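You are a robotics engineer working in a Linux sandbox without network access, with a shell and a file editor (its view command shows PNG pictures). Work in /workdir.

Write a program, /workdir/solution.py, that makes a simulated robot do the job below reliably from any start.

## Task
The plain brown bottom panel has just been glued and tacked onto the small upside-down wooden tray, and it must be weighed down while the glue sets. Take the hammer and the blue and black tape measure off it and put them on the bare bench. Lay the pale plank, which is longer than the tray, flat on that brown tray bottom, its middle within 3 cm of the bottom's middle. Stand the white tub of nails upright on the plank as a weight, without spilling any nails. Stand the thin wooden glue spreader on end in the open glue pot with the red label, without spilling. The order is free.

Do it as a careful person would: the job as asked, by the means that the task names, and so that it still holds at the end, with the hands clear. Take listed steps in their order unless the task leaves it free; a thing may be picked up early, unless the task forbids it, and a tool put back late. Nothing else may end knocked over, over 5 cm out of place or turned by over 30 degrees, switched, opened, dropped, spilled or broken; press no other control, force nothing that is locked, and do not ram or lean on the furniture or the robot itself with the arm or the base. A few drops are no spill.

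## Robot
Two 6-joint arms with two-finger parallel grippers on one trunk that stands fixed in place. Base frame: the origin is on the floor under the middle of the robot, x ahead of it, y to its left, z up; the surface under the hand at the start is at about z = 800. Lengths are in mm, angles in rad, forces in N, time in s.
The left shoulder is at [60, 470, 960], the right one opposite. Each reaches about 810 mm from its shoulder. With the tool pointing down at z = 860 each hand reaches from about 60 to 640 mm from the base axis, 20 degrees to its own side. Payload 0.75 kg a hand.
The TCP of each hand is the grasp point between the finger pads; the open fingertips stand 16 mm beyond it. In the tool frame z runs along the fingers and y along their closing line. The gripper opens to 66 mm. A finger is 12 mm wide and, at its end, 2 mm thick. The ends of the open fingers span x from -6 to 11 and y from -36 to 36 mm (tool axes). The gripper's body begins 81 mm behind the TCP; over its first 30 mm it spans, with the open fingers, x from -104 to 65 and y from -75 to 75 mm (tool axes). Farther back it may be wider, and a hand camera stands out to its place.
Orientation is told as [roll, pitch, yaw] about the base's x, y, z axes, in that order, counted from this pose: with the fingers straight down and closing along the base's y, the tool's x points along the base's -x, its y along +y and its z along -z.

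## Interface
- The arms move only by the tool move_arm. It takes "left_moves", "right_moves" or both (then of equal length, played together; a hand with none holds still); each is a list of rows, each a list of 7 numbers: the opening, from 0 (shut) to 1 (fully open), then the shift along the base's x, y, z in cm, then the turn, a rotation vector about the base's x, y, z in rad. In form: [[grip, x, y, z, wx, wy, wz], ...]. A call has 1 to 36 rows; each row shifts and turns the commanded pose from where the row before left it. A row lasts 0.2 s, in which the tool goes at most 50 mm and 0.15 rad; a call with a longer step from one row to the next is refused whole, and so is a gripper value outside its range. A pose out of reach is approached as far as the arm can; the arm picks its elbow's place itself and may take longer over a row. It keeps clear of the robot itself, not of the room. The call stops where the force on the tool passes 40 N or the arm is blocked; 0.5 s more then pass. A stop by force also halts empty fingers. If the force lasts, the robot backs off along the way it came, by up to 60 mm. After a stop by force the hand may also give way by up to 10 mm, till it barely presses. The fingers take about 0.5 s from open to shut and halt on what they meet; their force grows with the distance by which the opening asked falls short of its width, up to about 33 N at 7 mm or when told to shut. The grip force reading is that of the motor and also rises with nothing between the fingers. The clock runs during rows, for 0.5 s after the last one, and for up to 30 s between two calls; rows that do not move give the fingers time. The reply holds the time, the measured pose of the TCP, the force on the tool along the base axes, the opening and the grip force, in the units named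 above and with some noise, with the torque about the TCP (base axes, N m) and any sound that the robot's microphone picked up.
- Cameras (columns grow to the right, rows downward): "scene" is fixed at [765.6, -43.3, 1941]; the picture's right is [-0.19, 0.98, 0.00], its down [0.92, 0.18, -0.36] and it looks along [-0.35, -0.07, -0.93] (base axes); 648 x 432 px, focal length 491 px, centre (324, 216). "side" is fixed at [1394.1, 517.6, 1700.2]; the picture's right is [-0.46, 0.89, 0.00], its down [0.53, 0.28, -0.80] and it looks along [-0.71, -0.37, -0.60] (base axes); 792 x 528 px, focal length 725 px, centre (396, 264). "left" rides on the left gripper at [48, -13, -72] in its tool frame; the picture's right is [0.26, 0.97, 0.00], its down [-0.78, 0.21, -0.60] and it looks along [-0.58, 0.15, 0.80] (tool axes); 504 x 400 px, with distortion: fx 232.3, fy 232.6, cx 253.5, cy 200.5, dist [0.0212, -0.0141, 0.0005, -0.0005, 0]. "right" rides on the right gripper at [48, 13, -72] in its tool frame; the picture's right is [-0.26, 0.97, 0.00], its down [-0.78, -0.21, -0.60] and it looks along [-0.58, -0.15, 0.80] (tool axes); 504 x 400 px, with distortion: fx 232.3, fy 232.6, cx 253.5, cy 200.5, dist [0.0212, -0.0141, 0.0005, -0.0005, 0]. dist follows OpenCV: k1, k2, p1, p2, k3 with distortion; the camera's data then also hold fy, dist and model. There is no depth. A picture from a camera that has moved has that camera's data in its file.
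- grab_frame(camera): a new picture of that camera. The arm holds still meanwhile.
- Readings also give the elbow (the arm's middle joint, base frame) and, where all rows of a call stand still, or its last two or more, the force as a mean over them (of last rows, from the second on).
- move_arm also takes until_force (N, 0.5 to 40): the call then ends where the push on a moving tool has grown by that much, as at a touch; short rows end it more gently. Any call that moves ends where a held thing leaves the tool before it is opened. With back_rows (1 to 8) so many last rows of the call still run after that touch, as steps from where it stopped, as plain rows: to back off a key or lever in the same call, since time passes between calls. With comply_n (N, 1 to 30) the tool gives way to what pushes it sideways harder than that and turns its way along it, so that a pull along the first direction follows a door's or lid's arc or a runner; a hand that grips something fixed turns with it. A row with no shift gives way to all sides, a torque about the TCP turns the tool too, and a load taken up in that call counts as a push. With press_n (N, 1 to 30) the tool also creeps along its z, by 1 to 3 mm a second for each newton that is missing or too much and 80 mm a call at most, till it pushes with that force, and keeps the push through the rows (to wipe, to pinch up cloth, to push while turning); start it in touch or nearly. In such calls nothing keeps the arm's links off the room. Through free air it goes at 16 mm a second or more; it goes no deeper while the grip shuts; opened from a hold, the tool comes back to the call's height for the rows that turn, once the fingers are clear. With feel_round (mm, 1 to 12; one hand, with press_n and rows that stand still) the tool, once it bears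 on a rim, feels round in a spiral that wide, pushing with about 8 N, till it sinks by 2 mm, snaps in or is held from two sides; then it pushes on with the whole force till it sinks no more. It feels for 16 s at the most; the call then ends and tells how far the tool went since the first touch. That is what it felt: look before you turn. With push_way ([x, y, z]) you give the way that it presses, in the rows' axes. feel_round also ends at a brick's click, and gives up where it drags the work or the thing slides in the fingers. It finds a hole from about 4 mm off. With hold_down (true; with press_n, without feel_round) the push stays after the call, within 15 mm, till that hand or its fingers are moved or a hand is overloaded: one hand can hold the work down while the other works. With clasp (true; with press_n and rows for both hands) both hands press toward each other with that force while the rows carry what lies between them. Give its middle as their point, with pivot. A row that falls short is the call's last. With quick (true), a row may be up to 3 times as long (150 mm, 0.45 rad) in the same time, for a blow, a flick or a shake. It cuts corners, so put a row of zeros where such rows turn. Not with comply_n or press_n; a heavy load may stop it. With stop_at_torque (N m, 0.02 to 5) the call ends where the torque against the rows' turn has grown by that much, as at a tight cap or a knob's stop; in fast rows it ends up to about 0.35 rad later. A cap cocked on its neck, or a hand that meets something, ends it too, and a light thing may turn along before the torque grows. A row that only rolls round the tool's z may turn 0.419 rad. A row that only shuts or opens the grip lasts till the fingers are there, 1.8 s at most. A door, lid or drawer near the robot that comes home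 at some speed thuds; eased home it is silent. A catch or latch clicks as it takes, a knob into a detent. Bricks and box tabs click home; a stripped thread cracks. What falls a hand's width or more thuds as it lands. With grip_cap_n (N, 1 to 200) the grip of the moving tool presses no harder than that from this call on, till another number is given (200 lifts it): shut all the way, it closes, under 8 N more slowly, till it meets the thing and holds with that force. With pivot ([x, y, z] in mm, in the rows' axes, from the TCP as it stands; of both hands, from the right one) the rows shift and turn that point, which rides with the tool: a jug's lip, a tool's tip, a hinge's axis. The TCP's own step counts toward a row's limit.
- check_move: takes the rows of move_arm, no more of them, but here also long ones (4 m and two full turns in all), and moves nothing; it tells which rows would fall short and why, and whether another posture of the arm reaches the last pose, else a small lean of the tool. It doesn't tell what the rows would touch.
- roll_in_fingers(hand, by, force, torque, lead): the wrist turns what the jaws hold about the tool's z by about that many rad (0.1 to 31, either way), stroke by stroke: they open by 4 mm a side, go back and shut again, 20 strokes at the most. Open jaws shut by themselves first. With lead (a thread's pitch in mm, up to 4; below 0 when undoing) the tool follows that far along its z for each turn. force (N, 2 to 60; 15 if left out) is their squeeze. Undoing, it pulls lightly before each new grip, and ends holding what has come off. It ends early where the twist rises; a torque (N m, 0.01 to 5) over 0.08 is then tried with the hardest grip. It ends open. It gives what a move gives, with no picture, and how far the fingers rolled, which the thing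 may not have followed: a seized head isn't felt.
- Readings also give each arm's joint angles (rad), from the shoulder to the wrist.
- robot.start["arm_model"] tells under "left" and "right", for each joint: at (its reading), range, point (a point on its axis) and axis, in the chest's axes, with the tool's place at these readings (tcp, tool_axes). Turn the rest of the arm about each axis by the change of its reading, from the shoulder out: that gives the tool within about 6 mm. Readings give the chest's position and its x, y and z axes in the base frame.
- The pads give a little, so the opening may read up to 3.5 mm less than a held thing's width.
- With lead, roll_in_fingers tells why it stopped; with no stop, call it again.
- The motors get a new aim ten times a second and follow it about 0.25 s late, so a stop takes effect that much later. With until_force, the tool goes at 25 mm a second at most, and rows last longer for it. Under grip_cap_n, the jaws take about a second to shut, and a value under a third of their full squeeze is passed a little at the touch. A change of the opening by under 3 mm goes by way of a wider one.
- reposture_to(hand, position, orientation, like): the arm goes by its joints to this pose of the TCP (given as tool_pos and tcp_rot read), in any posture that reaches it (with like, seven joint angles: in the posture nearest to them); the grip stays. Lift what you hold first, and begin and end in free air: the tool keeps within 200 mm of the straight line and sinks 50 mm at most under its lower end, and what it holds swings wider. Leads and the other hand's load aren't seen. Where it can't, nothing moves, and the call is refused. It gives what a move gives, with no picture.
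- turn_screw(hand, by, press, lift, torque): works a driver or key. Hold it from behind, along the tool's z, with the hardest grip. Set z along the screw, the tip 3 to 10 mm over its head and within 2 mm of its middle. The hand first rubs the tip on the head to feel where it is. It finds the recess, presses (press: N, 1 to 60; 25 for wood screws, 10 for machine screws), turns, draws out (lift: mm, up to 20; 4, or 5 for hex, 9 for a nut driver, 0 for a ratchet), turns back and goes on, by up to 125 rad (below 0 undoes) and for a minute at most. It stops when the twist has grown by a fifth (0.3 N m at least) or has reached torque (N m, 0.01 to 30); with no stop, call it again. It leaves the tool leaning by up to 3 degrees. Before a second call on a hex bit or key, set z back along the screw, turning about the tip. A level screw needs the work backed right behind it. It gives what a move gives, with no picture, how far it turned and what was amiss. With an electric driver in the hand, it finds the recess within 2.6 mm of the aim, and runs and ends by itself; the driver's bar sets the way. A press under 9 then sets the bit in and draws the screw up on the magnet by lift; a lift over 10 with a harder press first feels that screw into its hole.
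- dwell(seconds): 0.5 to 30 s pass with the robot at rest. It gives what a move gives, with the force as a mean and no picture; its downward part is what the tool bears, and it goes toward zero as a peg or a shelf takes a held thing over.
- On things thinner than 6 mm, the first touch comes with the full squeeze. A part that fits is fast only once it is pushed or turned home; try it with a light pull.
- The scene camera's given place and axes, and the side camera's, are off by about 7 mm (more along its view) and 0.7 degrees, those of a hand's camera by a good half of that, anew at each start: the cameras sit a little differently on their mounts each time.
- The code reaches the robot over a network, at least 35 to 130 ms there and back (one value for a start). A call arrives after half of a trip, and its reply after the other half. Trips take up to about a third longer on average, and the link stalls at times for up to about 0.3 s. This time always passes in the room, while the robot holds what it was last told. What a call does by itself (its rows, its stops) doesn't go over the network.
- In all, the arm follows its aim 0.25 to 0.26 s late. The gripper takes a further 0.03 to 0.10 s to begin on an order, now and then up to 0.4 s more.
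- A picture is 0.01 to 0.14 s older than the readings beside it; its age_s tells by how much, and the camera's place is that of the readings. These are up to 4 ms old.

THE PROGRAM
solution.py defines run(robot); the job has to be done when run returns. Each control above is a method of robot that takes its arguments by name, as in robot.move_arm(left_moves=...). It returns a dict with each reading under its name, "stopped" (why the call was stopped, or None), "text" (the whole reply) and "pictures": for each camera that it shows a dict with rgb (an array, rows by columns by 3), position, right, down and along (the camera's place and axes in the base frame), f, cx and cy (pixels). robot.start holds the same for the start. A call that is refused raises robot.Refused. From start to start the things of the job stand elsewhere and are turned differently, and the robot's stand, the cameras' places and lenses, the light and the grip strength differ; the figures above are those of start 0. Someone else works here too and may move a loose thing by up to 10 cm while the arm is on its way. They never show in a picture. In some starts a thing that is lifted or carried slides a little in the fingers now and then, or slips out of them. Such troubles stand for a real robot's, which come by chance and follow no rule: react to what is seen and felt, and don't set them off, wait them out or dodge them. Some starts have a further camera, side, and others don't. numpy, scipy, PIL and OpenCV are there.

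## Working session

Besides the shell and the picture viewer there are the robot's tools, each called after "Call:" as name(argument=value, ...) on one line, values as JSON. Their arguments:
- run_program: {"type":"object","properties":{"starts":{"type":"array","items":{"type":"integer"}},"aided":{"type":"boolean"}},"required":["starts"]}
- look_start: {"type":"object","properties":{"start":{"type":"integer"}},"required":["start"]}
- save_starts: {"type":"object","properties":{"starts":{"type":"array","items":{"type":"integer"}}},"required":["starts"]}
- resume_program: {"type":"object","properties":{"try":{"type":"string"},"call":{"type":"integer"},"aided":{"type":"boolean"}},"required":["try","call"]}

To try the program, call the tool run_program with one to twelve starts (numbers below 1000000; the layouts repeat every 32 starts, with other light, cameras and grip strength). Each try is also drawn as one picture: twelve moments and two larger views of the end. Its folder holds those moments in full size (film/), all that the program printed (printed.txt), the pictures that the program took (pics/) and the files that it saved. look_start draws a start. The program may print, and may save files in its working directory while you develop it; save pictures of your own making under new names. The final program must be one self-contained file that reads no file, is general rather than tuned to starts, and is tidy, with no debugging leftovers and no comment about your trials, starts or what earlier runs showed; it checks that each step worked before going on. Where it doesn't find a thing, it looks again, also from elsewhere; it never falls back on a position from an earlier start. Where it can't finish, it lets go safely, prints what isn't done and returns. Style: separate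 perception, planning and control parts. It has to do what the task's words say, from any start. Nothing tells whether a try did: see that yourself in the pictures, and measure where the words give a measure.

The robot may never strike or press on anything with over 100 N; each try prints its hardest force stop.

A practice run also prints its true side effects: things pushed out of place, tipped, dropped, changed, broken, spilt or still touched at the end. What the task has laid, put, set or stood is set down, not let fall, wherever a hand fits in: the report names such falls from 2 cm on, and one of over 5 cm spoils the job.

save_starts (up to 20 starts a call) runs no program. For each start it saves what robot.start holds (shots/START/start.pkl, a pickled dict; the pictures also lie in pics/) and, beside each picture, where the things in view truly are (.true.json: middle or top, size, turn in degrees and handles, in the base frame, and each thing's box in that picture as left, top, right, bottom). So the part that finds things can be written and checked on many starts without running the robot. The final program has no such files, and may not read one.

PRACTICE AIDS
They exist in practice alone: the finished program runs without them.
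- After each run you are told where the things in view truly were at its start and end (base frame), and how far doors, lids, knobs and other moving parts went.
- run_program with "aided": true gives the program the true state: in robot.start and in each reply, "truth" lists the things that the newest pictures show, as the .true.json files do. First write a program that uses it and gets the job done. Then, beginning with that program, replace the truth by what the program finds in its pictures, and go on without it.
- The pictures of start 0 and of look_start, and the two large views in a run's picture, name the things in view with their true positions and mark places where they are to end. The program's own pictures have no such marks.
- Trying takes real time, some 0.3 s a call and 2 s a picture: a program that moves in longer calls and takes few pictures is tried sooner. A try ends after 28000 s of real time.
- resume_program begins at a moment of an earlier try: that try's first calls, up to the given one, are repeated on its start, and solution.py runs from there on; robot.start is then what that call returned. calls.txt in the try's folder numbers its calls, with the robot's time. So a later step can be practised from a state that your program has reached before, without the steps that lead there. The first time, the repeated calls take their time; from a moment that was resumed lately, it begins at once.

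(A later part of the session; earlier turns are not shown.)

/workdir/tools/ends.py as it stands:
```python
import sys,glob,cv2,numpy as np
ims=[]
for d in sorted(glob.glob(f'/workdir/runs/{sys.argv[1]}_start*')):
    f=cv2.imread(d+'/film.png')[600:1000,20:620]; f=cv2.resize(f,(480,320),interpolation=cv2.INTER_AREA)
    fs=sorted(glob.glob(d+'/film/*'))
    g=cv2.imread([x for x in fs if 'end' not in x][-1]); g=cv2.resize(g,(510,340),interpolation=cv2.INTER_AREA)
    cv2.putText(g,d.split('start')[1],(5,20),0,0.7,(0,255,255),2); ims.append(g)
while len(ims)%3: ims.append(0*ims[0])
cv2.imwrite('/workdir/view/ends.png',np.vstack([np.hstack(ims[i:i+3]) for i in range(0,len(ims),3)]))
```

View /workdir/view/ends.png

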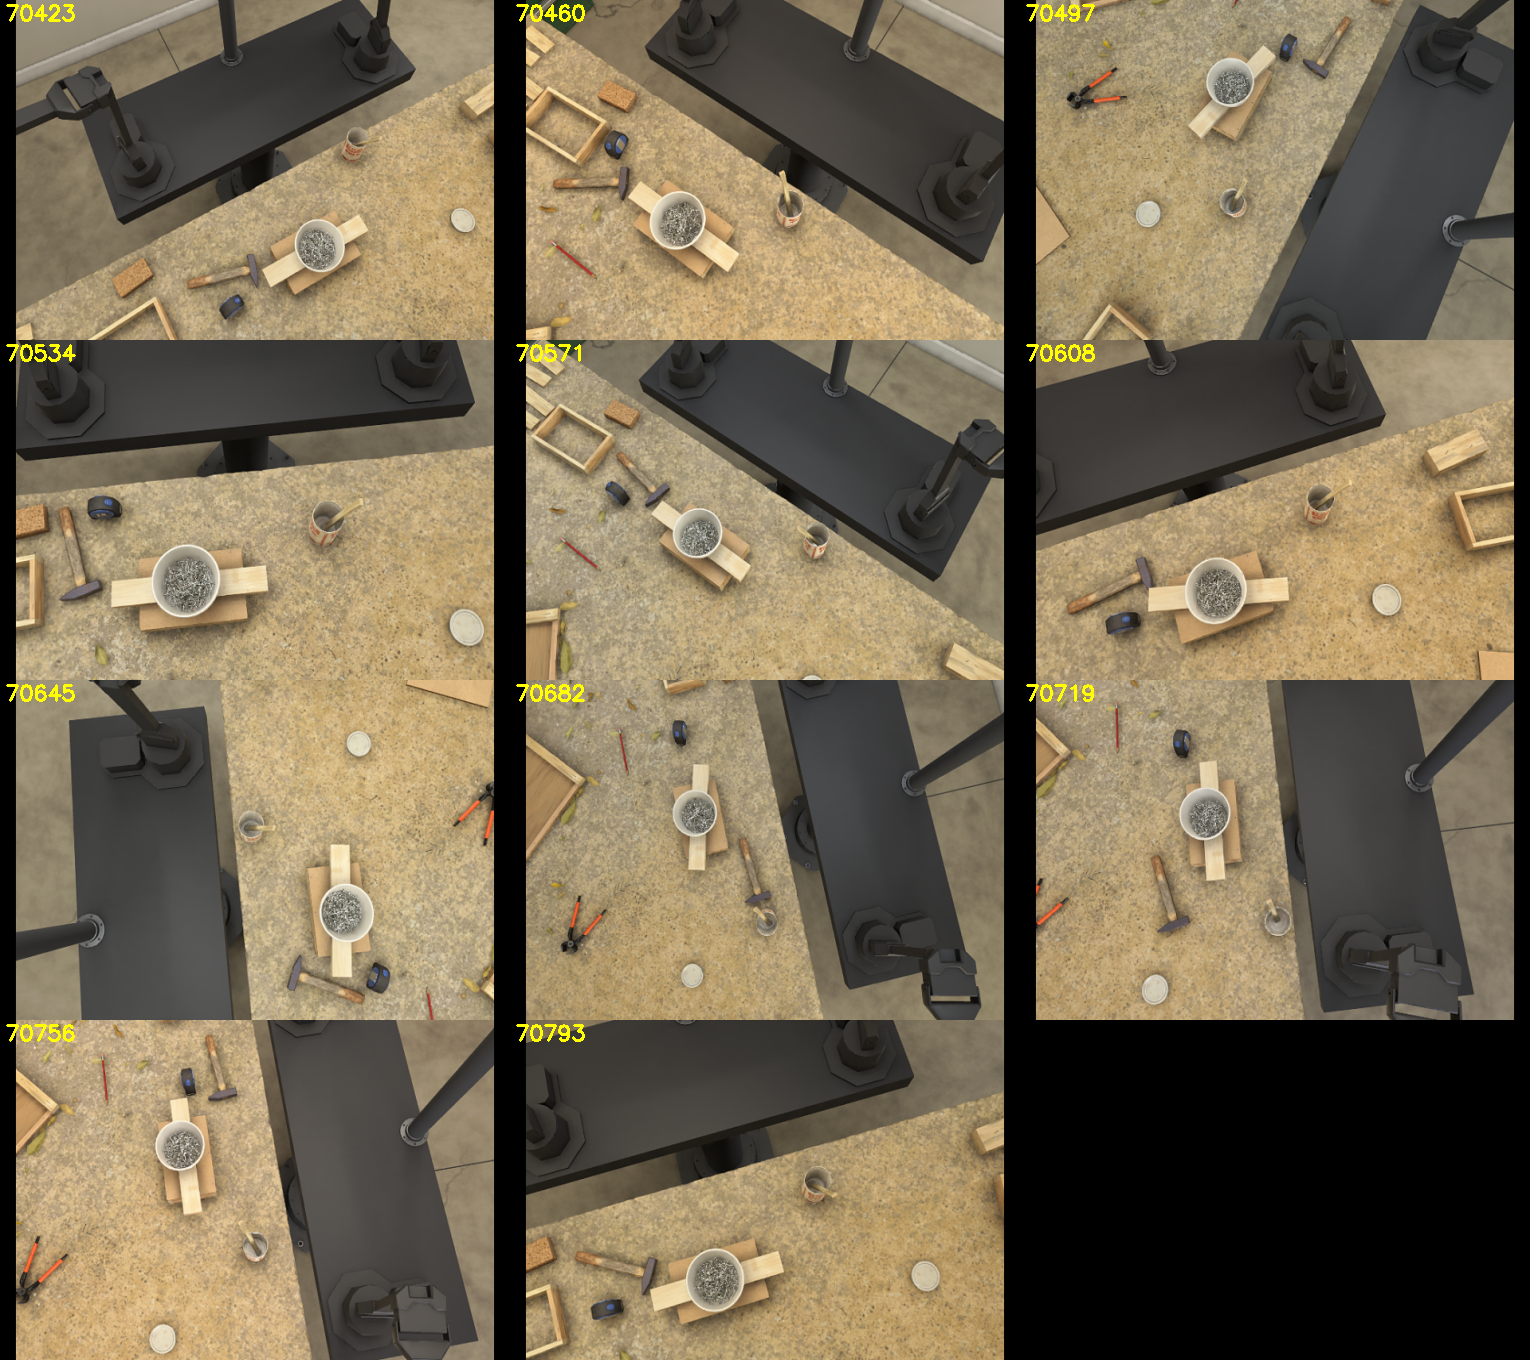

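Call:
run_program(starts=[70830,70867,70904,70941,70978,71015,71052,71089,71126,71163])

```text
start 70830: the program ran to its end; ended at 491 s after 264 calls; force stops 0; side effects: none; picture: runs/046_start70830/film.png
truly, at the start (base frame, mm): tape measure middle [461.0, -171.0, 885.0], turned 90.0 degrees; concrete bench top [930.0, 10.0, 800.0], turned 90.0 degrees; hammer middle [536.0, -159.0, 863.0], turned 90.0 degrees; plank middle [358.0, -197.0, 810.0], turned 90.0 degrees; tray bottom middle [510.0, -111.0, 849.0], turned 90.0 degrees; nail tub middle [553.0, 176.0, 827.0], turned 172.0 degrees; glue spreader middle [321.0, 323.0, 805.0], turned 179.0 degrees; glue pot top [312.0, 139.0, 804.0], turned 71.0 degrees; glue pot middle [312.0, 139.0, 858.0], turned 71.0 degrees; tray frame middle [510.0, -111.0, 823.0], turned 90.0 degrees; dry leaf middle [619.0, -430.0, 805.0], turned 26.0 degrees; twig middle [672.0, 190.0, 801.0], turned 29.0 degrees
truly, at the end (base frame, mm): tape measure middle [523.0, -445.0, 833.0], turned 89.0 degrees; concrete bench top [930.0, 10.0, 800.0], turned 90.0 degrees; hammer middle [436.0, -413.0, 811.0], turned 60.0 degrees; plank middle [510.0, -110.0, 862.0], turned 90.0 degrees; tray bottom middle [510.0, -111.0, 849.0], turned 90.0 degrees; nail tub middle [507.0, -110.0, 899.0], turned 105.0 degrees; glue spreader middle [322.0, 154.0, 897.0], turned 68.0 degrees; glue pot top [312.0, 139.0, 804.0], turned 71.0 degrees; timber block middle [350.0, 750.0, 822.0], turned 95.0 degrees; sanding block middle [310.0, -620.0, 815.0], turned 98.0 degrees; short slat middle [300.0, -1000.0, 806.0], turned 86.0 degrees

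start 70867: the program ran to its end; ended at 425 s after 224 calls; force stops 0; side effects: none; picture: runs/046_start70867/film.png
truly, at the start (base frame, mm): tape measure middle [457.0, -259.0, 885.0], turned 86.0 degrees; concrete bench top [930.0, 10.0, 800.0], turned 90.0 degrees; hammer middle [536.0, -261.0, 863.0], turned 90.0 degrees; plank middle [376.0, -154.0, 810.0], turned 90.0 degrees; tray bottom middle [510.0, -213.0, 849.0], turned 90.0 degrees; nail tub middle [544.0, 43.0, 827.0], turned 71.0 degrees; glue spreader middle [496.0, 283.0, 805.0], turned 92.0 degrees; glue pot top [285.0, 26.0, 804.0], turned -124.0 degrees; glue pot middle [285.0, 26.0, 858.0], turned -124.0 degrees; tray frame middle [510.0, -213.0, 823.0], turned 90.0 degrees; dry leaf middle [619.0, -430.0, 805.0], turned 26.0 degrees; sanding block middle [310.0, -620.0, 815.0], turned 98.0 degrees
truly, at the end (base frame, mm): tape measure middle [540.0, -476.0, 833.0], turned 87.0 degrees; concrete bench top [930.0, 10.0, 800.0], turned 90.0 degrees; hammer middle [369.0, -470.0, 811.0], turned 30.0 degrees; plank middle [510.0, -215.0, 862.0], turned 90.0 degrees; tray bottom middle [510.0, -213.0, 849.0], turned 90.0 degrees; nail tub middle [512.0, -211.0, 899.0], turned 28.0 degrees; glue spreader middle [285.0, 7.0, 906.0], turned -96.0 degrees; glue pot top [285.0, 26.0, 804.0], turned -124.0 degrees; timber block middle [350.0, 750.0, 822.0], turned 95.0 degrees; sanding block middle [310.0, -620.0, 815.0], turned 98.0 degrees; short slat middle [300.0, -1000.0, 806.0], turned 86.0 degrees

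start 70904: the program ran to its end; ended at 587 s after 278 calls; force stops 0; side effects: none; picture: runs/046_start70904/film.png
truly, at the start (base frame, mm): tape measure middle [412.0, -53.0, 885.0], turned 88.0 degrees; concrete bench top [930.0, 60.0, 800.0], turned 90.0 degrees; hammer middle [498.0, -38.0, 863.0], turned 90.0 degrees; plank middle [270.0, 50.0, 810.0], turned 90.0 degrees; tray bottom middle [473.0, 10.0, 849.0], turned 90.0 degrees; nail tub middle [515.0, 303.0, 827.0], turned 83.0 degrees; glue spreader middle [278.0, 494.0, 805.0], turned 96.0 degrees; glue pot top [371.0, 226.0, 804.0], turned -138.0 degrees; tray frame middle [473.0, 10.0, 823.0], turned 90.0 degrees; glue pot middle [371.0, 226.0, 858.0], turned -138.0 degrees
truly, at the end (base frame, mm): tape measure middle [435.0, -235.0, 833.0], turned 90.0 degrees; concrete bench top [930.0, 60.0, 800.0], turned 90.0 degrees; hammer middle [319.0, -270.0, 811.0], turned 91.0 degrees; plank middle [475.0, 7.0, 862.0], turned 90.0 degrees; tray bottom middle [473.0, 10.0, 849.0], turned 90.0 degrees; nail tub middle [475.0, 6.0, 899.0], turned 51.0 degrees; glue spreader middle [353.0, 231.0, 897.0], turned 157.0 degrees; glue pot top [371.0, 226.0, 804.0], turned -138.0 degrees; timber block middle [350.0, 800.0, 822.0], turned 95.0 degrees; short slat middle [300.0, -950.0, 806.0], turned 86.0 degrees; sanding block middle [310.0, -570.0, 815.0], turned 98.0 degrees; short slat middle [370.0, -955.0, 806.0], turned 93.0 degrees
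Setback: the hammer slipped out of the fingers
Setback: not where it was: glue spreader

start 70941: the program ran to its end; ended at 475 s after 276 calls; force stops 0; side effects: none; picture: runs/046_start70941/film.png
truly, at the start (base frame, mm): tape measure middle [452.0, -87.0, 885.0], turned 99.0 degrees; concrete bench top [930.0, 60.0, 800.0], turned 90.0 degrees; hammer middle [536.0, -79.0, 863.0], turned 90.0 degrees; plank middle [332.0, 60.0, 810.0], turned 90.0 degrees; tray bottom middle [510.0, -31.0, 849.0], turned 90.0 degrees; nail tub middle [512.0, 190.0, 827.0], turned -93.0 degrees; glue spreader middle [398.0, 519.0, 805.0], turned -38.0 degrees; glue pot middle [387.0, 330.0, 858.0], turned -118.0 degrees; tray frame middle [510.0, -31.0, 823.0], turned 90.0 degrees; glue pot lid middle [650.0, 450.0, 805.0], turned 90.0 degrees
truly, at the end (base frame, mm): tape measure middle [435.0, -252.0, 833.0], turned 99.0 degrees; concrete bench top [930.0, 60.0, 800.0], turned 90.0 degrees; hammer middle [358.0, -276.0, 811.0], turned 98.0 degrees; plank middle [513.0, -31.0, 862.0], turned 90.0 degrees; tray bottom middle [510.0, -31.0, 849.0], turned 90.0 degrees; nail tub middle [517.0, -33.0, 899.0], turned -63.0 degrees; glue spreader middle [402.0, 316.0, 905.0], turned -43.0 degrees; glue pot top [387.0, 330.0, 804.0], turned -118.0 degrees; timber block middle [350.0, 800.0, 822.0], turned 95.0 degrees; short slat middle [300.0, -950.0, 806.0], turned 86.0 degrees; sanding block middle [310.0, -570.0, 815.0], turned 98.0 degrees; short slat middle [370.0, -955.0, 806.0], turned 93.0 degrees

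start 70978: the program ran to its end; ended at 576 s after 316 calls; force stops 0; side effects: none; picture: runs/046_start70978/film.png
truly, at the start (base frame, mm): tape measure middle [460.0, -205.0, 885.0], turned 90.0 degrees; concrete bench top [930.0, 10.0, 800.0], turned 90.0 degrees; hammer middle [535.0, -193.0, 863.0], turned 90.0 degrees; plank middle [267.0, -132.0, 810.0], turned 90.0 degrees; tray bottom middle [510.0, -145.0, 849.0], turned 90.0 degrees; nail tub middle [531.0, 139.0, 827.0], turned 142.0 degrees; glue spreader middle [407.0, 374.0, 805.0], turned 10.0 degrees; glue pot top [322.0, 202.0, 804.0], turned 63.0 degrees; glue pot middle [322.0, 202.0, 858.0], turned 63.0 degrees; sanding block middle [310.0, -620.0, 815.0], turned 98.0 degrees; tray frame middle [480.0, -685.0, 823.0], turned 94.0 degrees; short slat middle [300.0, -1000.0, 806.0], turned 86.0 degrees; long slat middle [445.0, -960.0, 806.0], turned 88.0 degrees; short slat middle [370.0, -1005.0, 806.0], turned 93.0 degrees; long slat middle [520.0, -965.0, 806.0], turned 92.0 degrees; tray frame middle [510.0, -145.0, 823.0], turned 90.0 degrees
truly, at the end (base frame, mm): tape measure middle [431.0, -371.0, 833.0], turned 90.0 degrees; concrete bench top [930.0, 10.0, 800.0], turned 90.0 degrees; hammer middle [327.0, -354.0, 811.0], turned 60.0 degrees; plank middle [510.0, -144.0, 862.0], turned 90.0 degrees; tray bottom middle [510.0, -145.0, 849.0], turned 90.0 degrees; nail tub middle [511.0, -142.0, 899.0], turned 81.0 degrees; glue spreader middle [338.0, 206.0, 898.0], turned 0.0 degrees; glue pot top [322.0, 202.0, 804.0], turned 63.0 degrees; timber block middle [350.0, 750.0, 822.0], turned 95.0 degrees; sanding block middle [310.0, -620.0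, 815.0], turned 98.0 degrees; short slat middle [300.0, -1000.0, 806.0], turned 86.0 degrees
Not where it was: glue spreader
Setback: the glue spreader slipped out of the fingers

start 71015: the program ran to its end; ended at 495 s after 272 calls; force stops 0; side effects: none; picture: runs/046_start71015/film.png
truly, at the start (base frame, mm): tape measure middle [460.0, -176.0, 885.0], turned 90.0 degrees; concrete bench top [930.0, 60.0, 800.0], turned 90.0 degrees; hammer middle [535.0, -164.0, 863.0], turned 90.0 degrees; plank middle [292.0, -146.0, 810.0], turned 90.0 degrees; tray bottom middle [510.0, -116.0, 849.0], turned 90.0 degrees; nail tub middle [520.0, 147.0, 827.0], turned -39.0 degrees; glue spreader middle [361.0, 395.0, 805.0], turned 180.0 degrees; glue pot top [357.0, 206.0, 804.0], turned -75.0 degrees; glue pot middle [357.0, 206.0, 858.0], turned -75.0 degrees; tray frame middle [510.0, -116.0, 823.0], turned 90.0 degrees; dry leaf middle [618.0, -380.0, 805.0], turned 26.0 degrees
truly, at the end (base frame, mm): tape measure middle [482.0, -371.0, 833.0], turned 90.0 degrees; concrete bench top [930.0, 60.0, 800.0], turned 90.0 degrees; hammer middle [375.0, -379.0, 811.0], turned 75.0 degrees; plank middle [511.0, -114.0, 862.0], turned 90.0 degrees; tray bottom middle [510.0, -116.0, 849.0], turned 90.0 degrees; nail tub middle [512.0, -117.0, 899.0], turned -70.0 degrees; glue spreader middle [365.0, 192.0, 898.0], turned -64.0 degrees; glue pot top [357.0, 206.0, 804.0], turned -75.0 degrees; sanding block middle [310.0, -570.0, 815.0], turned 98.0 degrees; short slat middle [300.0, -950.0, 806.0], turned 86.0 degrees

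start 71052: the program ran to its end; ended at 402 s after 212 calls; force stops 0; side effects: none; picture: runs/046_start71052/film.png
truly, at the start (base frame, mm): tape measure middle [461.0, -144.0, 885.0], turned 90.0 degrees; concrete bench top [930.0, 60.0, 800.0], turned 90.0 degrees; hammer middle [536.0, -132.0, 863.0], turned 90.0 degrees; plank middle [321.0, -157.0, 810.0], turned 90.0 degrees; tray bottom middle [510.0, -84.0, 849.0], turned 90.0 degrees; nail tub middle [520.0, 237.0, 827.0], turned 178.0 degrees; glue spreader middle [314.0, 382.0, 805.0], turned -53.0 degrees; glue pot top [353.0, 132.0, 804.0], turned 132.0 degrees; glue pot middle [353.0, 132.0, 858.0], turned 132.0 degrees; tray frame middle [510.0, -84.0, 823.0], turned 90.0 degrees
truly, at the end (base frame, mm): tape measure middle [531.0, -345.0, 833.0], turned 76.0 degrees; hammer middle [414.0, -371.0, 811.0], turned 81.0 degrees; plank middle [510.0, -85.0, 862.0], turned 89.0 degrees; tray bottom middle [510.0, -84.0, 849.0], turned 90.0 degrees; nail tub middle [512.0, -88.0, 899.0], turned -158.0 degrees; glue spreader middle [361.0, 148.0, 897.0], turned 71.0 degrees; glue pot top [353.0, 132.0, 804.0], turned 132.0 degrees; timber block middle [350.0, 800.0, 822.0], turned 95.0 degrees; short slat middle [300.0, -950.0, 806.0], turned 86.0 degrees; sanding block middle [310.0, -570.0, 815.0], turned 98.0 degrees; short slat middle [370.0, -955.0, 806.0], turned 93.0 degrees

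start 71089: the program ran to its end; ended at 552 s after 294 calls; force stops 0; side effects: none; picture: runs/046_start71089/film.png
truly, at the start (base frame, mm): tape measure middle [460.0, -128.0, 885.0], turned 90.0 degrees; concrete bench top [930.0, 60.0, 800.0], turned 90.0 degrees; hammer middle [535.0, -116.0, 863.0], turned 90.0 degrees; plank middle [374.0, -147.0, 810.0], turned 90.0 degrees; tray bottom middle [510.0, -68.0, 849.0], turned 90.0 degrees; nail tub middle [483.0, 169.0, 827.0], turned -70.0 degrees; glue spreader middle [359.0, 474.0, 805.0], turned 35.0 degrees; glue pot top [261.0, 148.0, 804.0], turned -2.0 degrees; glue pot middle [261.0, 148.0, 858.0], turned -2.0 degrees; tray frame middle [510.0, -68.0, 823.0], turned 90.0 degrees; dry leaf middle [618.0, -380.0, 805.0], turned 26.0 degrees; dry leaf middle [671.0, -391.0, 802.0], turned 25.0 degrees; sanding block middle [310.0, -570.0, 815.0], turned 98.0 degrees
truly, at the end (base frame, mm): tape measure middle [510.0, -410.0, 833.0], turned 90.0 degrees; hammer middle [447.0, -369.0, 811.0], turned 69.0 degrees; plank middle [509.0, -66.0, 862.0], turned 90.0 degrees; tray bottom middle [510.0, -68.0, 849.0], turned 90.0 degrees; nail tub middle [507.0, -73.0, 899.0], turned -60.0 degrees; glue spreader middle [268.0, 129.0, 905.0], turned -76.0 degrees; glue pot top [261.0, 148.0, 804.0], turned -2.0 degrees; timber block middle [350.0, 800.0, 822.0], turned 95.0 degrees; sanding block middle [310.0, -570.0, 815.0], turned 98.0 degrees; short slat middle [300.0, -950.0, 806.0], turned 86.0 degrees; short slat middle [370.0, -955.0, 806.0], turned 93.0 degrees
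Not where it was: glue spreader

start 71126: the program ran to its end; ended at 480 s after 267 calls; force stops 0; side effects: none; picture: runs/046_start71126/film.png
truly, at the start (base frame, mm): tape measure middle [407.0, -100.0, 885.0], turned 90.0 degrees; concrete bench top [930.0, 10.0, 800.0], turned 90.0 degrees; hammer middle [482.0, -88.0, 863.0], turned 90.0 degrees; plank middle [278.0, -117.0, 810.0], turned 90.0 degrees; tray bottom middle [457.0, -40.0, 849.0], turned 90.0 degrees; nail tub middle [490.0, 179.0, 827.0], turned -91.0 degrees; glue spreader middle [432.0, 430.0, 805.0], turned 162.0 degrees; glue pot top [349.0, 152.0, 804.0], turned -146.0 degrees; glue pot middle [349.0, 152.0, 858.0], turned -146.0 degrees; tray frame middle [457.0, -40.0, 823.0], turned 90.0 degrees; twig middle [619.0, 261.0, 801.0], turned 29.0 degrees
truly, at the end (base frame, mm): tape measure middle [533.0, -277.0, 833.0], turned 60.0 degrees; hammer middle [422.0, -358.0, 811.0], turned 90.0 degrees; plank middle [458.0, -39.0, 862.0], turned 90.0 degrees; tray bottom middle [457.0, -40.0, 849.0], turned 90.0 degrees; nail tub middle [458.0, -42.0, 899.0], turned -95.0 degrees; glue spreader middle [350.0, 136.0, 898.0], turned -84.0 degrees; glue pot top [349.0, 152.0, 804.0], turned -146.0 degrees; timber block middle [350.0, 750.0, 822.0], turned 95.0 degrees; sanding block middle [310.0, -620.0, 815.0], turned 98.0 degrees; short slat middle [300.0, -1000.0, 806.0], turned 86.0 degrees

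start 71163: the program ran to its end; ended at 427 s after 224 calls; force stops 0; side effects: none; picture: runs/046_start71163/film.png
truly, at the start (base frame, mm): tape measure middle [460.0, -148.0, 885.0], turned 90.0 degrees; concrete bench top [930.0, 110.0, 800.0], turned 90.0 degrees; hammer middle [535.0, -136.0, 863.0], turned 90.0 degrees; plank middle [279.0, -66.0, 810.0], turned 90.0 degrees; tray bottom middle [510.0, -88.0, 849.0], turned 90.0 degrees; nail tub middle [519.0, 228.0, 827.0], turned 84.0 degrees; glue spreader middle [336.0, 322.0, 805.0], turned -142.0 degrees; glue pot top [386.0, 192.0, 804.0], turned 0.0 degrees; glue pot middle [386.0, 192.0, 858.0], turned 0.0 degrees; tray frame middle [510.0, -88.0, 823.0], turned 90.0 degrees; dry leaf middle [618.0, -330.0, 805.0], turned 26.0 degrees
truly, at the end (base frame, mm): tape measure middle [384.0, -395.0, 833.0], turned 91.0 degrees; concrete bench top [930.0, 110.0, 800.0], turned 90.0 degrees; hammer middle [457.0, -303.0, 811.0], turned 149.0 degrees; plank middle [510.0, -92.0, 862.0], turned 90.0 degrees; tray bottom middle [510.0, -88.0, 849.0], turned 90.0 degrees; nail tub middle [514.0, -96.0, 899.0], turned 108.0 degrees; glue spreader middle [397.0, 179.0, 898.0], turned -58.0 degrees; short slat middle [300.0, -900.0, 806.0], turned 86.0 degrees; short slat middle [370.0, -905.0, 806.0], turned 93.0 degrees
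```

```bash
cd /workdir && md5sum solution.py runs/046_start71163/solution.py runs/045_start70423/solution.py && python3 tools/ends.py 046
```

```text
890bdbeeea2f033fbd7c5fe13921beb0  solution.py
890bdbeeea2f033fbd7c5fe13921beb0  runs/046_start71163/solution.py
890bdbeeea2f033fbd7c5fe13921beb0  runs/045_start70423/solution.py
```

View /workdir/view/ends.png

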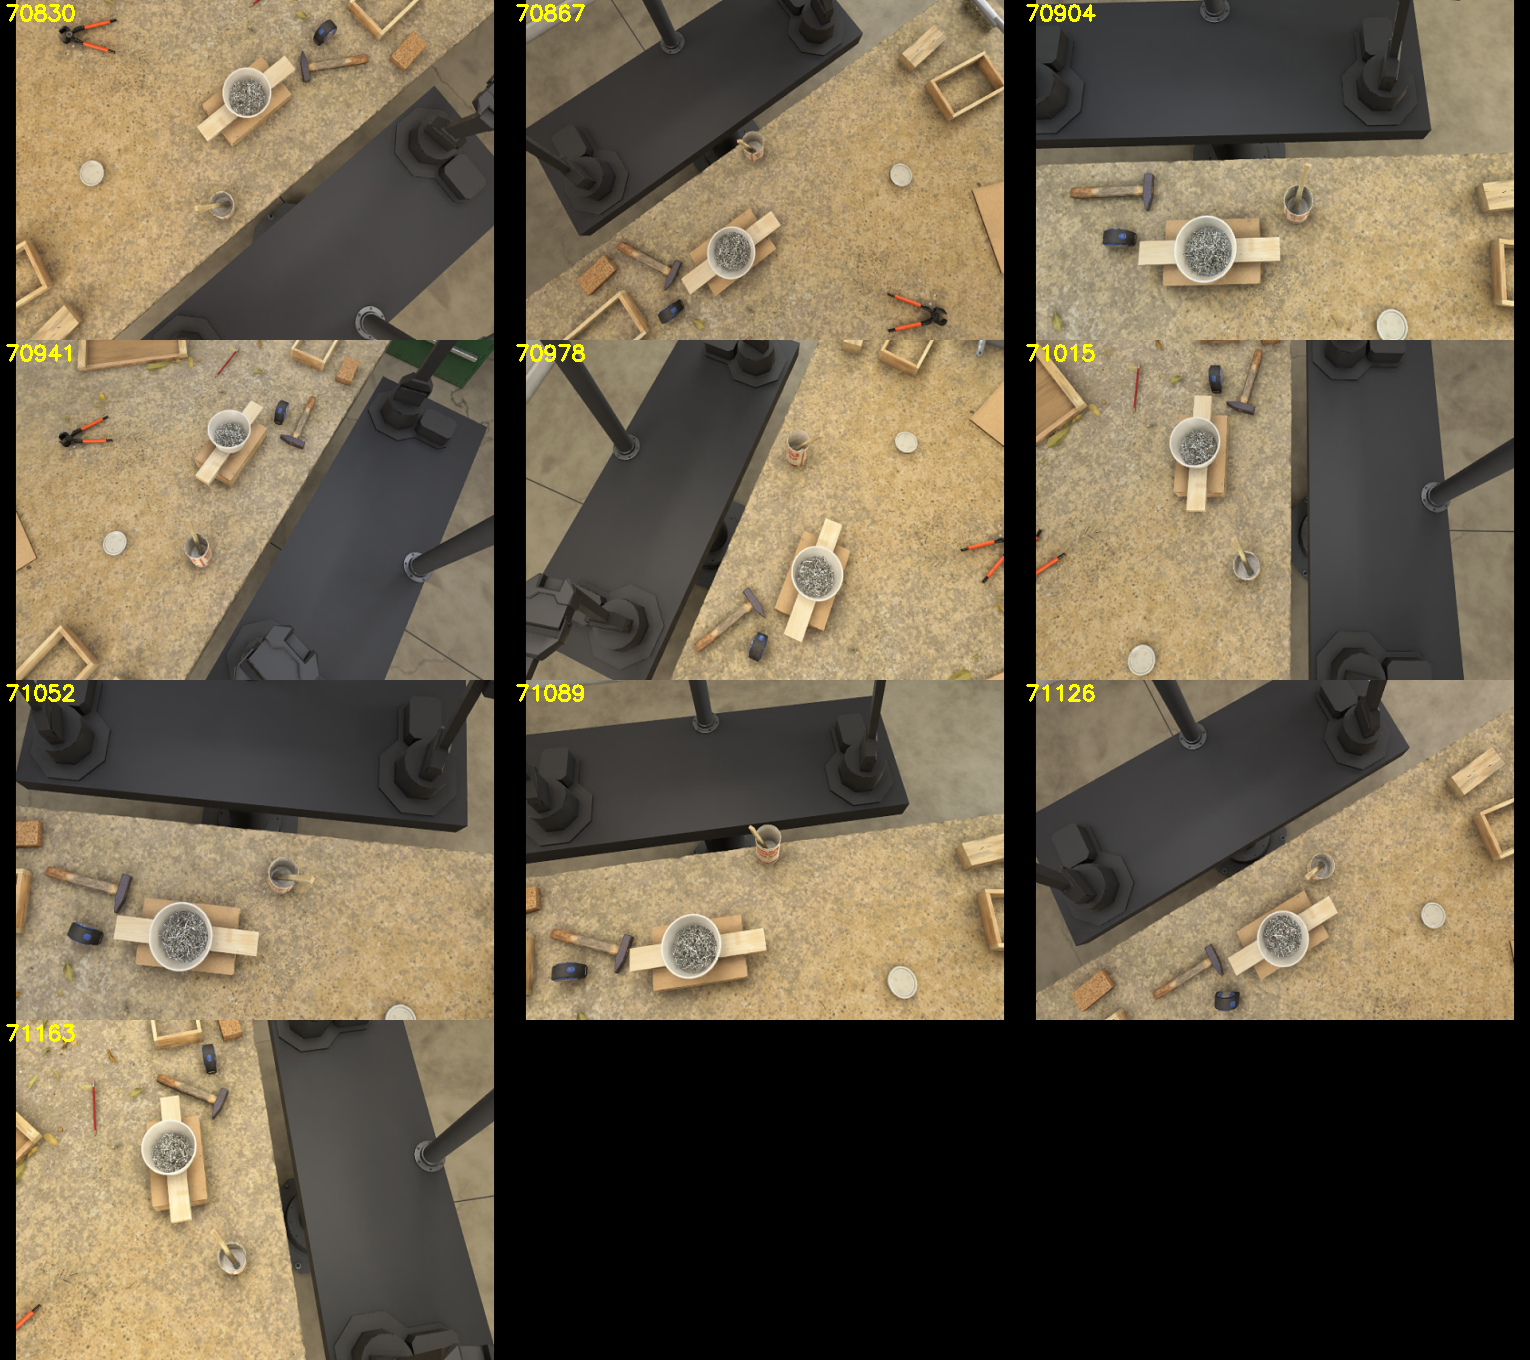

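Call:
run_program(starts=[73216,73253,73290,73327,73364,73401,73438,73475,73512,73549,73586])

```text
start 73216: the program ran to its end; ended at 565 s after 262 calls; force stops 0; side effects: none; picture: runs/047_start73216/film.png
truly, at the start (base frame, mm): tape measure middle [504.0, -19.0, 885.0], turned -85.0 degrees; concrete bench top [980.0, 60.0, 800.0], turned 90.0 degrees; hammer middle [585.0, 4.0, 863.0], turned 90.0 degrees; plank middle [389.0, -35.0, 810.0], turned 90.0 degrees; tray bottom middle [560.0, 52.0, 849.0], turned 90.0 degrees; nail tub middle [466.0, 278.0, 827.0], turned -29.0 degrees; glue spreader middle [492.0, 459.0, 805.0], turned -22.0 degrees; glue pot top [313.0, 256.0, 804.0], turned 158.0 degrees; sanding block middle [360.0, -570.0, 815.0], turned 98.0 degrees; glue pot middle [313.0, 256.0, 858.0], turned 158.0 degrees; tray frame middle [530.0, -635.0, 823.0], turned 94.0 degrees; long slat middle [495.0, -910.0, 806.0], turned 88.0 degrees; short slat middle [350.0, -950.0, 806.0], turned 86.0 degrees; short slat middle [420.0, -955.0, 806.0], turned 93.0 degrees; long slat middle [570.0, -915.0, 806.0], turned 92.0 degrees; tray frame middle [560.0, 52.0, 823.0], turned 90.0 degrees
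truly, at the end (base frame, mm): tape measure middle [569.0, -249.0, 833.0], turned -86.0 degrees; concrete bench top [980.0, 60.0, 800.0], turned 90.0 degrees; hammer middle [667.0, 267.0, 811.0], turned 122.0 degrees; plank middle [558.0, 51.0, 862.0], turned 91.0 degrees; tray bottom middle [560.0, 52.0, 849.0], turned 90.0 degrees; nail tub middle [562.0, 50.0, 899.0], turned -3.0 degrees; glue spreader middle [315.0, 274.0, 897.0], turned 90.0 degrees; glue pot top [313.0, 256.0, 804.0], turned 158.0 degrees; timber block middle [400.0, 800.0, 822.0], turned 95.0 degrees; sanding block middle [360.0, -570.0, 815.0], turned 98.0 degrees; short slat middle [350.0, -950.0, 806.0], turned 86.0 degrees
Setback: the hammer slipped out of the fingers

start 73253: the program ran to its end; ended at 431 s after 228 calls; force stops 0; side effects: none; picture: runs/047_start73253/film.png
truly, at the start (base frame, mm): tape measure middle [460.0, -66.0, 885.0], turned 90.0 degrees; concrete bench top [930.0, 110.0, 800.0], turned 90.0 degrees; hammer middle [535.0, -54.0, 863.0], turned 90.0 degrees; plank middle [342.0, -161.0, 810.0], turned 90.0 degrees; tray bottom middle [510.0, -6.0, 849.0], turned 90.0 degrees; nail tub middle [552.0, 254.0, 827.0], turned -152.0 degrees; glue spreader middle [484.0, 438.0, 805.0], turned 43.0 degrees; glue pot top [319.0, 146.0, 804.0], turned -89.0 degrees; glue pot middle [319.0, 146.0, 858.0], turned -89.0 degrees; tray frame middle [510.0, -6.0, 823.0], turned 90.0 degrees; dry leaf middle [618.0, -330.0, 805.0], turned 26.0 degrees
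truly, at the end (base frame, mm): tape measure middle [527.0, -308.0, 833.0], turned 90.0 degrees; concrete bench top [930.0, 110.0, 800.0], turned 90.0 degrees; hammer middle [395.0, 297.0, 811.0], turned 120.0 degrees; plank middle [512.0, -3.0, 862.0], turned 83.0 degrees; tray bottom middle [510.0, -6.0, 849.0], turned 90.0 degrees; nail tub middle [510.0, -7.0, 899.0], turned 170.0 degrees; glue spreader middle [334.0, 133.0, 905.0], turned -37.0 degrees; glue pot top [319.0, 146.0, 804.0], turned -89.0 degrees; timber block middle [350.0, 850.0, 822.0], turned 95.0 degrees; short slat middle [300.0, -900.0, 806.0], turned 86.0 degrees; short slat middle [370.0, -905.0, 806.0], turned 93.0 degrees; sanding block middle [310.0, -520.0, 815.0], turned 98.0 degrees

start 73290: the program ran to its end; ended at 488 s after 267 calls; force stops 0; side effects: none; picture: runs/047_start73290/film.png
truly, at the start (base frame, mm): tape measure middle [412.0, -100.0, 885.0], turned 90.0 degrees; concrete bench top [930.0, 10.0, 800.0], turned 90.0 degrees; hammer middle [488.0, -88.0, 863.0], turned 90.0 degrees; plank middle [271.0, -151.0, 810.0], turned 90.0 degrees; tray bottom middle [462.0, -40.0, 849.0], turned 90.0 degrees; nail tub middle [488.0, 174.0, 827.0], turned -11.0 degrees; glue spreader middle [365.0, 349.0, 805.0], turned -142.0 degrees; glue pot top [311.0, 205.0, 804.0], turned -142.0 degrees; glue pot middle [311.0, 205.0, 858.0], turned -142.0 degrees; tray frame middle [462.0, -40.0, 823.0], turned 90.0 degrees
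truly, at the end (base frame, mm): tape measure middle [517.0, -308.0, 833.0], turned 90.0 degrees; hammer middle [393.0, -346.0, 811.0], turned 90.0 degrees; plank middle [465.0, -38.0, 862.0], turned 90.0 degrees; tray bottom middle [462.0, -40.0, 849.0], turned 90.0 degrees; nail tub middle [466.0, -44.0, 899.0], turned 5.0 degrees; glue spreader middle [328.0, 194.0, 905.0], turned -37.0 degrees; glue pot top [311.0, 205.0, 804.0], turned -142.0 degrees; timber block middle [350.0, 750.0, 822.0], turned 95.0 degrees; sanding block middle [310.0, -620.0, 815.0], turned 98.0 degrees; short slat middle [300.0, -1000.0, 806.0], turned 86.0 degrees

start 73327: the program ran to its end; ended at 601 s after 335 calls; force stops 0; side effects: none; picture: runs/047_start73327/film.png
truly, at the start (base frame, mm): tape measure middle [510.0, -176.0, 885.0], turned 90.0 degrees; concrete bench top [980.0, 60.0, 800.0], turned 90.0 degrees; hammer middle [585.0, -164.0, 863.0], turned 90.0 degrees; plank middle [330.0, -156.0, 810.0], turned 90.0 degrees; tray bottom middle [560.0, -116.0, 849.0], turned 90.0 degrees; nail tub middle [609.0, 106.0, 827.0], turned -152.0 degrees; glue spreader middle [506.0, 379.0, 805.0], turned -89.0 degrees; glue pot top [335.0, 197.0, 804.0], turned -116.0 degrees; glue pot middle [335.0, 197.0, 858.0], turned -116.0 degrees; sanding block middle [360.0, -570.0, 815.0], turned 98.0 degrees; tray frame middle [530.0, -635.0, 823.0], turned 94.0 degrees; short slat middle [350.0, -950.0, 806.0], turned 86.0 degrees; short slat middle [420.0, -955.0, 806.0], turned 93.0 degrees; long slat middle [495.0, -910.0, 806.0], turned 88.0 degrees; tray frame middle [560.0, -116.0, 823.0], turned 90.0 degrees; long slat middle [570.0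, -915.0, 806.0], turned 92.0 degrees
truly, at the end (base frame, mm): tape measure middle [583.0, -361.0, 833.0], turned 90.0 degrees; concrete bench top [980.0, 60.0, 800.0], turned 90.0 degrees; hammer middle [494.0, -365.0, 811.0], turned 126.0 degrees; plank middle [562.0, -117.0, 862.0], turned 90.0 degrees; tray bottom middle [560.0, -116.0, 849.0], turned 90.0 degrees; nail tub middle [562.0, -115.0, 899.0], turned 150.0 degrees; glue spreader middle [323.0, 189.0, 899.0], turned -146.0 degrees; glue pot top [335.0, 197.0, 804.0], turned -116.0 degrees; timber block middle [400.0, 800.0, 822.0], turned 95.0 degrees; sanding block middle [360.0, -570.0, 815.0], turned 98.0 degrees; short slat middle [350.0, -950.0, 806.0], turned 86.0 degrees
Not where it was: glue spreader

start 73364: the program ran to its end; ended at 451 s after 238 calls; force stops 0; side effects: none; picture: runs/047_start73364/film.png
truly, at the start (base frame, mm): tape measure middle [450.0, -133.0, 885.0], turned 93.0 degrees; concrete bench top [930.0, 60.0, 800.0], turned 90.0 degrees; hammer middle [535.0, -114.0, 863.0], turned 90.0 degrees; plank middle [286.0, -109.0, 810.0], turned 90.0 degrees; tray bottom middle [510.0, -66.0, 849.0], turned 90.0 degrees; nail tub middle [575.0, 198.0, 827.0], turned -168.0 degrees; glue spreader middle [301.0, 348.0, 805.0], turned 158.0 degrees; glue pot top [269.0, 226.0, 804.0], turned 113.0 degrees; glue pot middle [269.0, 226.0, 858.0], turned 113.0 degrees; tray frame middle [510.0, -66.0, 823.0], turned 90.0 degrees
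truly, at the end (base frame, mm): tape measure middle [483.0, -334.0, 833.0], turned 93.0 degrees; concrete bench top [930.0, 60.0, 800.0], turned 90.0 degrees; hammer middle [392.0, -344.0, 811.0], turned 82.0 degrees; plank middle [523.0, -64.0, 862.0], turned 96.0 degrees; tray bottom middle [510.0, -66.0, 849.0], turned 90.0 degrees; nail tub middle [524.0, -73.0, 899.0], turned -156.0 degrees; glue spreader middle [280.0, 241.0, 897.0], turned 49.0 degrees; glue pot top [269.0, 226.0, 804.0], turned 113.0 degrees; short slat middle [300.0, -950.0, 806.0], turned 86.0 degrees; sanding block middle [310.0, -570.0, 815.0], turned 98.0 degrees; short slat middle [370.0, -955.0, 806.0], turned 93.0 degrees

start 73401: the program ran to its end; ended at 579 s after 314 calls; force stops 0; side effects: none; picture: runs/047_start73401/film.png
truly, at the start (base frame, mm): tape measure middle [457.0, -196.0, 885.0], turned 88.0 degrees; concrete bench top [930.0, 60.0, 800.0], turned 90.0 degrees; hammer middle [535.0, -189.0, 863.0], turned 90.0 degrees; plank middle [375.0, -152.0, 810.0], turned 90.0 degrees; tray bottom middle [510.0, -141.0, 849.0], turned 90.0 degrees; nail tub middle [535.0, 97.0, 827.0], turned -174.0 degrees; glue spreader middle [417.0, 150.0, 805.0], turned -97.0 degrees; glue pot middle [308.0, 191.0, 858.0], turned -48.0 degrees; tray frame middle [510.0, -141.0, 823.0], turned 90.0 degrees; dry leaf middle [618.0, -380.0, 805.0], turned 26.0 degrees; sanding block middle [310.0, -570.0, 815.0], turned 98.0 degrees; dry leaf middle [671.0, -391.0, 802.0], turned 25.0 degrees
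truly, at the end (base frame, mm): tape measure middle [361.0, -417.0, 833.0], turned 89.0 degrees; concrete bench top [930.0, 60.0, 800.0], turned 90.0 degrees; hammer middle [549.0, -420.0, 811.0], turned 165.0 degrees; plank middle [512.0, -140.0, 862.0], turned 90.0 degrees; tray bottom middle [510.0, -141.0, 849.0], turned 90.0 degrees; nail tub middle [511.0, -139.0, 899.0], turned 130.0 degrees; glue spreader middle [291.0, 184.0, 897.0], turned -143.0 degrees; glue pot top [308.0, 191.0, 804.0], turned -48.0 degrees; timber block middle [350.0, 800.0, 822.0], turned 95.0 degrees; short slat middle [300.0, -950.0, 806.0], turned 86.0 degrees; sanding block middle [310.0, -570.0, 815.0], turned 98.0 degrees

start 73438: the program ran to its end; ended at 736 s after 346 calls; force stops 0; side effects: none; picture: runs/047_start73438/film.png
truly, at the start (base frame, mm): tape measure middle [456.0, -153.0, 885.0], turned 83.0 degrees; concrete bench top [930.0, 110.0, 800.0], turned 90.0 degrees; hammer middle [535.0, -153.0, 863.0], turned 90.0 degrees; plank middle [381.0, -149.0, 810.0], turned 90.0 degrees; tray bottom middle [510.0, -105.0, 849.0], turned 90.0 degrees; nail tub middle [535.0, 104.0, 827.0], turned 97.0 degrees; glue spreader middle [361.0, 408.0, 805.0], turned 14.0 degrees; glue pot top [453.0, 268.0, 804.0], turned 68.0 degrees; short slat middle [300.0, -900.0, 806.0], turned 86.0 degrees; long slat middle [445.0, -860.0, 806.0], turned 88.0 degrees; short slat middle [370.0, -905.0, 806.0], turned 93.0 degrees; sanding block middle [310.0, -520.0, 815.0], turned 98.0 degrees; tray frame middle [480.0, -585.0, 823.0], turned 94.0 degrees; long slat middle [520.0, -865.0, 806.0], turned 92.0 degrees; glue pot middle [453.0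, 268.0, 858.0], turned 68.0 degrees; dry leaf middle [660.0, -810.0, 802.0], turned 21.0 degrees
truly, at the end (base frame, mm): tape measure middle [288.0, -301.0, 833.0], turned 83.0 degrees; concrete bench top [930.0, 110.0, 800.0], turned 90.0 degrees; hammer middle [394.0, -378.0, 811.0], turned 16.0 degrees; plank middle [511.0, -104.0, 862.0], turned 91.0 degrees; tray bottom middle [511.0, -103.0, 849.0], turned 90.0 degrees; nail tub middle [513.0, -105.0, 899.0], turned 45.0 degrees; glue spreader middle [461.0, 283.0, 898.0], turned 57.0 degrees; glue pot top [453.0, 268.0, 804.0], turned 68.0 degrees; timber block middle [350.0, 850.0, 822.0], turned 95.0 degrees; short slat middle [300.0, -900.0, 806.0], turned 86.0 degrees; short slat middle [370.0, -905.0, 806.0], turned 93.0 degrees; sanding block middle [310.0, -520.0, 815.0], turned 98.0 degrees
truly, parts that move: pincers handle turns from 0 (shut) to 32 (open) degrees: 25 at the start, 25 to 25 on the way, 25 at the end
Setback: the hammer slipped out of the fingers

start 73475: the program ran to its end; ended at 420 s after 231 calls; force stops 0; side effects: none; picture: runs/047_start73475/film.png
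truly, at the start (base frame, mm): tape measure middle [414.0, -32.0, 885.0], turned 96.0 degrees; concrete bench top [930.0, 60.0, 800.0], turned 90.0 degrees; hammer middle [499.0, -38.0, 863.0], turned 90.0 degrees; plank middle [264.0, 73.0, 810.0], turned 90.0 degrees; tray bottom middle [474.0, 10.0, 849.0], turned 90.0 degrees; nail tub middle [527.0, 264.0, 827.0], turned 78.0 degrees; glue spreader middle [423.0, 533.0, 805.0], turned -91.0 degrees; glue pot top [357.0, 253.0, 804.0], turned -34.0 degrees; glue pot middle [357.0, 253.0, 858.0], turned -34.0 degrees; tray frame middle [474.0, 10.0, 823.0], turned 90.0 degrees; glue pot lid middle [650.0, 450.0, 805.0], turned 90.0 degrees
truly, at the end (base frame, mm): tape measure middle [456.0, -264.0, 833.0], turned 95.0 degrees; concrete bench top [930.0, 60.0, 800.0], turned 90.0 degrees; hammer middle [349.0, -274.0, 811.0], turned 96.0 degrees; plank middle [474.0, 10.0, 862.0], turned 83.0 degrees; tray bottom middle [474.0, 10.0, 849.0], turned 90.0 degrees; nail tub middle [481.0, 11.0, 899.0], turned 60.0 degrees; glue spreader middle [356.0, 255.0, 907.0], turned -148.0 degrees; glue pot top [357.0, 253.0, 804.0], turned -34.0 degrees; timber block middle [350.0, 800.0, 822.0], turned 95.0 degrees; short slat middle [300.0, -950.0, 806.0], turned 86.0 degrees; sanding block middle [310.0, -570.0, 815.0], turned 98.0 degrees; short slat middle [370.0, -955.0, 806.0], turned 93.0 degrees

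start 73512: the program ran to its end; ended at 521 s after 286 calls; force stops 0; side effects: none; picture: runs/047_start73512/film.png
truly, at the start (base frame, mm): tape measure middle [460.0, -157.0, 885.0], turned 90.0 degrees; concrete bench top [930.0, 10.0, 800.0], turned 90.0 degrees; hammer middle [535.0, -145.0, 863.0], turned 90.0 degrees; plank middle [259.0, -214.0, 810.0], turned 90.0 degrees; tray bottom middle [510.0, -97.0, 849.0], turned 90.0 degrees; nail tub middle [542.0, 174.0, 827.0], turned 71.0 degrees; glue spreader middle [390.0, 415.0, 805.0], turned 28.0 degrees; glue pot top [264.0, 205.0, 804.0], turned 153.0 degrees; glue pot middle [264.0, 205.0, 858.0], turned 153.0 degrees; tray frame middle [510.0, -97.0, 823.0], turned 90.0 degrees; twig middle [672.0, 204.0, 801.0], turned 29.0 degrees
truly, at the end (base frame, mm): tape measure middle [507.0, -365.0, 833.0], turned 91.0 degrees; concrete bench top [930.0, 10.0, 800.0], turned 90.0 degrees; hammer middle [391.0, -389.0, 811.0], turned 91.0 degrees; plank middle [511.0, -93.0, 862.0], turned 90.0 degrees; tray bottom middle [510.0, -97.0, 849.0], turned 90.0 degrees; nail tub middle [513.0, -94.0, 899.0], turned 9.0 degrees; glue spreader middle [277.0, 191.0, 905.0], turned -54.0 degrees; glue pot top [264.0, 205.0, 804.0], turned 153.0 degrees; sanding block middle [310.0, -620.0, 815.0], turned 98.0 degrees; timber block middle [350.0, 750.0, 822.0], turned 95.0 degrees; short slat middle [300.0, -1000.0, 806.0], turned 86.0 degrees
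Not where it was: plank

start 73549: the program ran to its end; ended at 652 s after 294 calls; force stops 0; side effects: none; picture: runs/047_start73549/film.png
truly, at the start (base frame, mm): tape measure middle [510.0, -222.0, 885.0], turned 90.0 degrees; concrete bench top [980.0, 10.0, 800.0], turned 90.0 degrees; hammer middle [585.0, -210.0, 863.0], turned 90.0 degrees; plank middle [301.0, -237.0, 810.0], turned 90.0 degrees; tray bottom middle [560.0, -162.0, 849.0], turned 90.0 degrees; nail tub middle [588.0, 92.0, 827.0], turned 97.0 degrees; glue spreader middle [491.0, 399.0, 805.0], turned -73.0 degrees; glue pot top [436.0, 164.0, 804.0], turned -44.0 degrees; glue pot middle [436.0, 164.0, 858.0], turned -44.0 degrees; sanding block middle [360.0, -620.0, 815.0], turned 98.0 degrees; tray frame middle [530.0, -685.0, 823.0], turned 94.0 degrees; short slat middle [350.0, -1000.0, 806.0], turned 86.0 degrees; short slat middle [420.0, -1005.0, 806.0], turned 93.0 degrees; long slat middle [495.0, -960.0, 806.0], turned 88.0 degrees; tray frame middle [560.0, -162.0, 823.0], turned 90.0 degrees; long slat middle [570.0, -965.0, 806.0], turned 92.0 degrees
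truly, at the end (base frame, mm): tape measure middle [531.0, -415.0, 833.0], turned 91.0 degrees; concrete bench top [980.0, 10.0, 800.0], turned 90.0 degrees; hammer middle [404.0, -408.0, 811.0], turned 82.0 degrees; plank middle [562.0, -176.0, 862.0], turned 90.0 degrees; tray bottom middle [560.0, -162.0, 849.0], turned 90.0 degrees; nail tub middle [563.0, -162.0, 899.0], turned 56.0 degrees; glue spreader middle [444.0, 178.0, 898.0], turned 56.0 degrees; glue pot top [436.0, 164.0, 804.0], turned -44.0 degrees; timber block middle [400.0, 750.0, 822.0], turned 95.0 degrees; sanding block middle [360.0, -620.0, 815.0], turned 98.0 degrees; short slat middle [350.0, -1000.0, 806.0], turned 86.0 degrees
Setback: the hammer slipped out of the fingers

start 73586: the program ran to its end; ended at 413 s after 222 calls; force stops 0; side effects: none; picture: runs/047_start73586/film.png
truly, at the start (base frame, mm): tape measure middle [460.0, -154.0, 885.0], turned 90.0 degrees; concrete bench top [930.0, 60.0, 800.0], turned 90.0 degrees; hammer middle [535.0, -142.0, 863.0], turned 90.0 degrees; plank middle [325.0, -76.0, 810.0], turned 90.0 degrees; tray bottom middle [510.0, -94.0, 849.0], turned 90.0 degrees; nail tub middle [560.0, 186.0, 827.0], turned -99.0 degrees; glue spreader middle [339.0, 458.0, 805.0], turned 171.0 degrees; glue pot top [349.0, 197.0, 804.0], turned -171.0 degrees; glue pot middle [349.0, 197.0, 858.0], turned -171.0 degrees; tray frame middle [510.0, -94.0, 823.0], turned 90.0 degrees
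truly, at the end (base frame, mm): tape measure middle [515.0, -347.0, 833.0], turned 75.0 degrees; concrete bench top [930.0, 60.0, 800.0], turned 90.0 degrees; hammer middle [386.0, -364.0, 811.0], turned 65.0 degrees; plank middle [510.0, -97.0, 862.0], turned 90.0 degrees; tray bottom middle [510.0, -94.0, 849.0], turned 90.0 degrees; nail tub middle [515.0, -94.0, 899.0], turned -138.0 degrees; glue spreader middle [356.0, 182.0, 898.0], turned -69.0 degrees; glue pot top [349.0, 197.0, 804.0], turned -171.0 degrees; timber block middle [350.0, 800.0, 822.0], turned 95.0 degrees; short slat middle [300.0, -950.0, 806.0], turned 86.0 degrees; sanding block middle [310.0, -570.0, 815.0], turned 98.0 degrees; short slat middle [370.0, -955.0, 806.0], turned 93.0 degrees
truly, parts that move: pincers handle turns from 0 (shut) to 32 (open) degrees: 25 at the start, 25 to 25 on the way, 25 at the end
```

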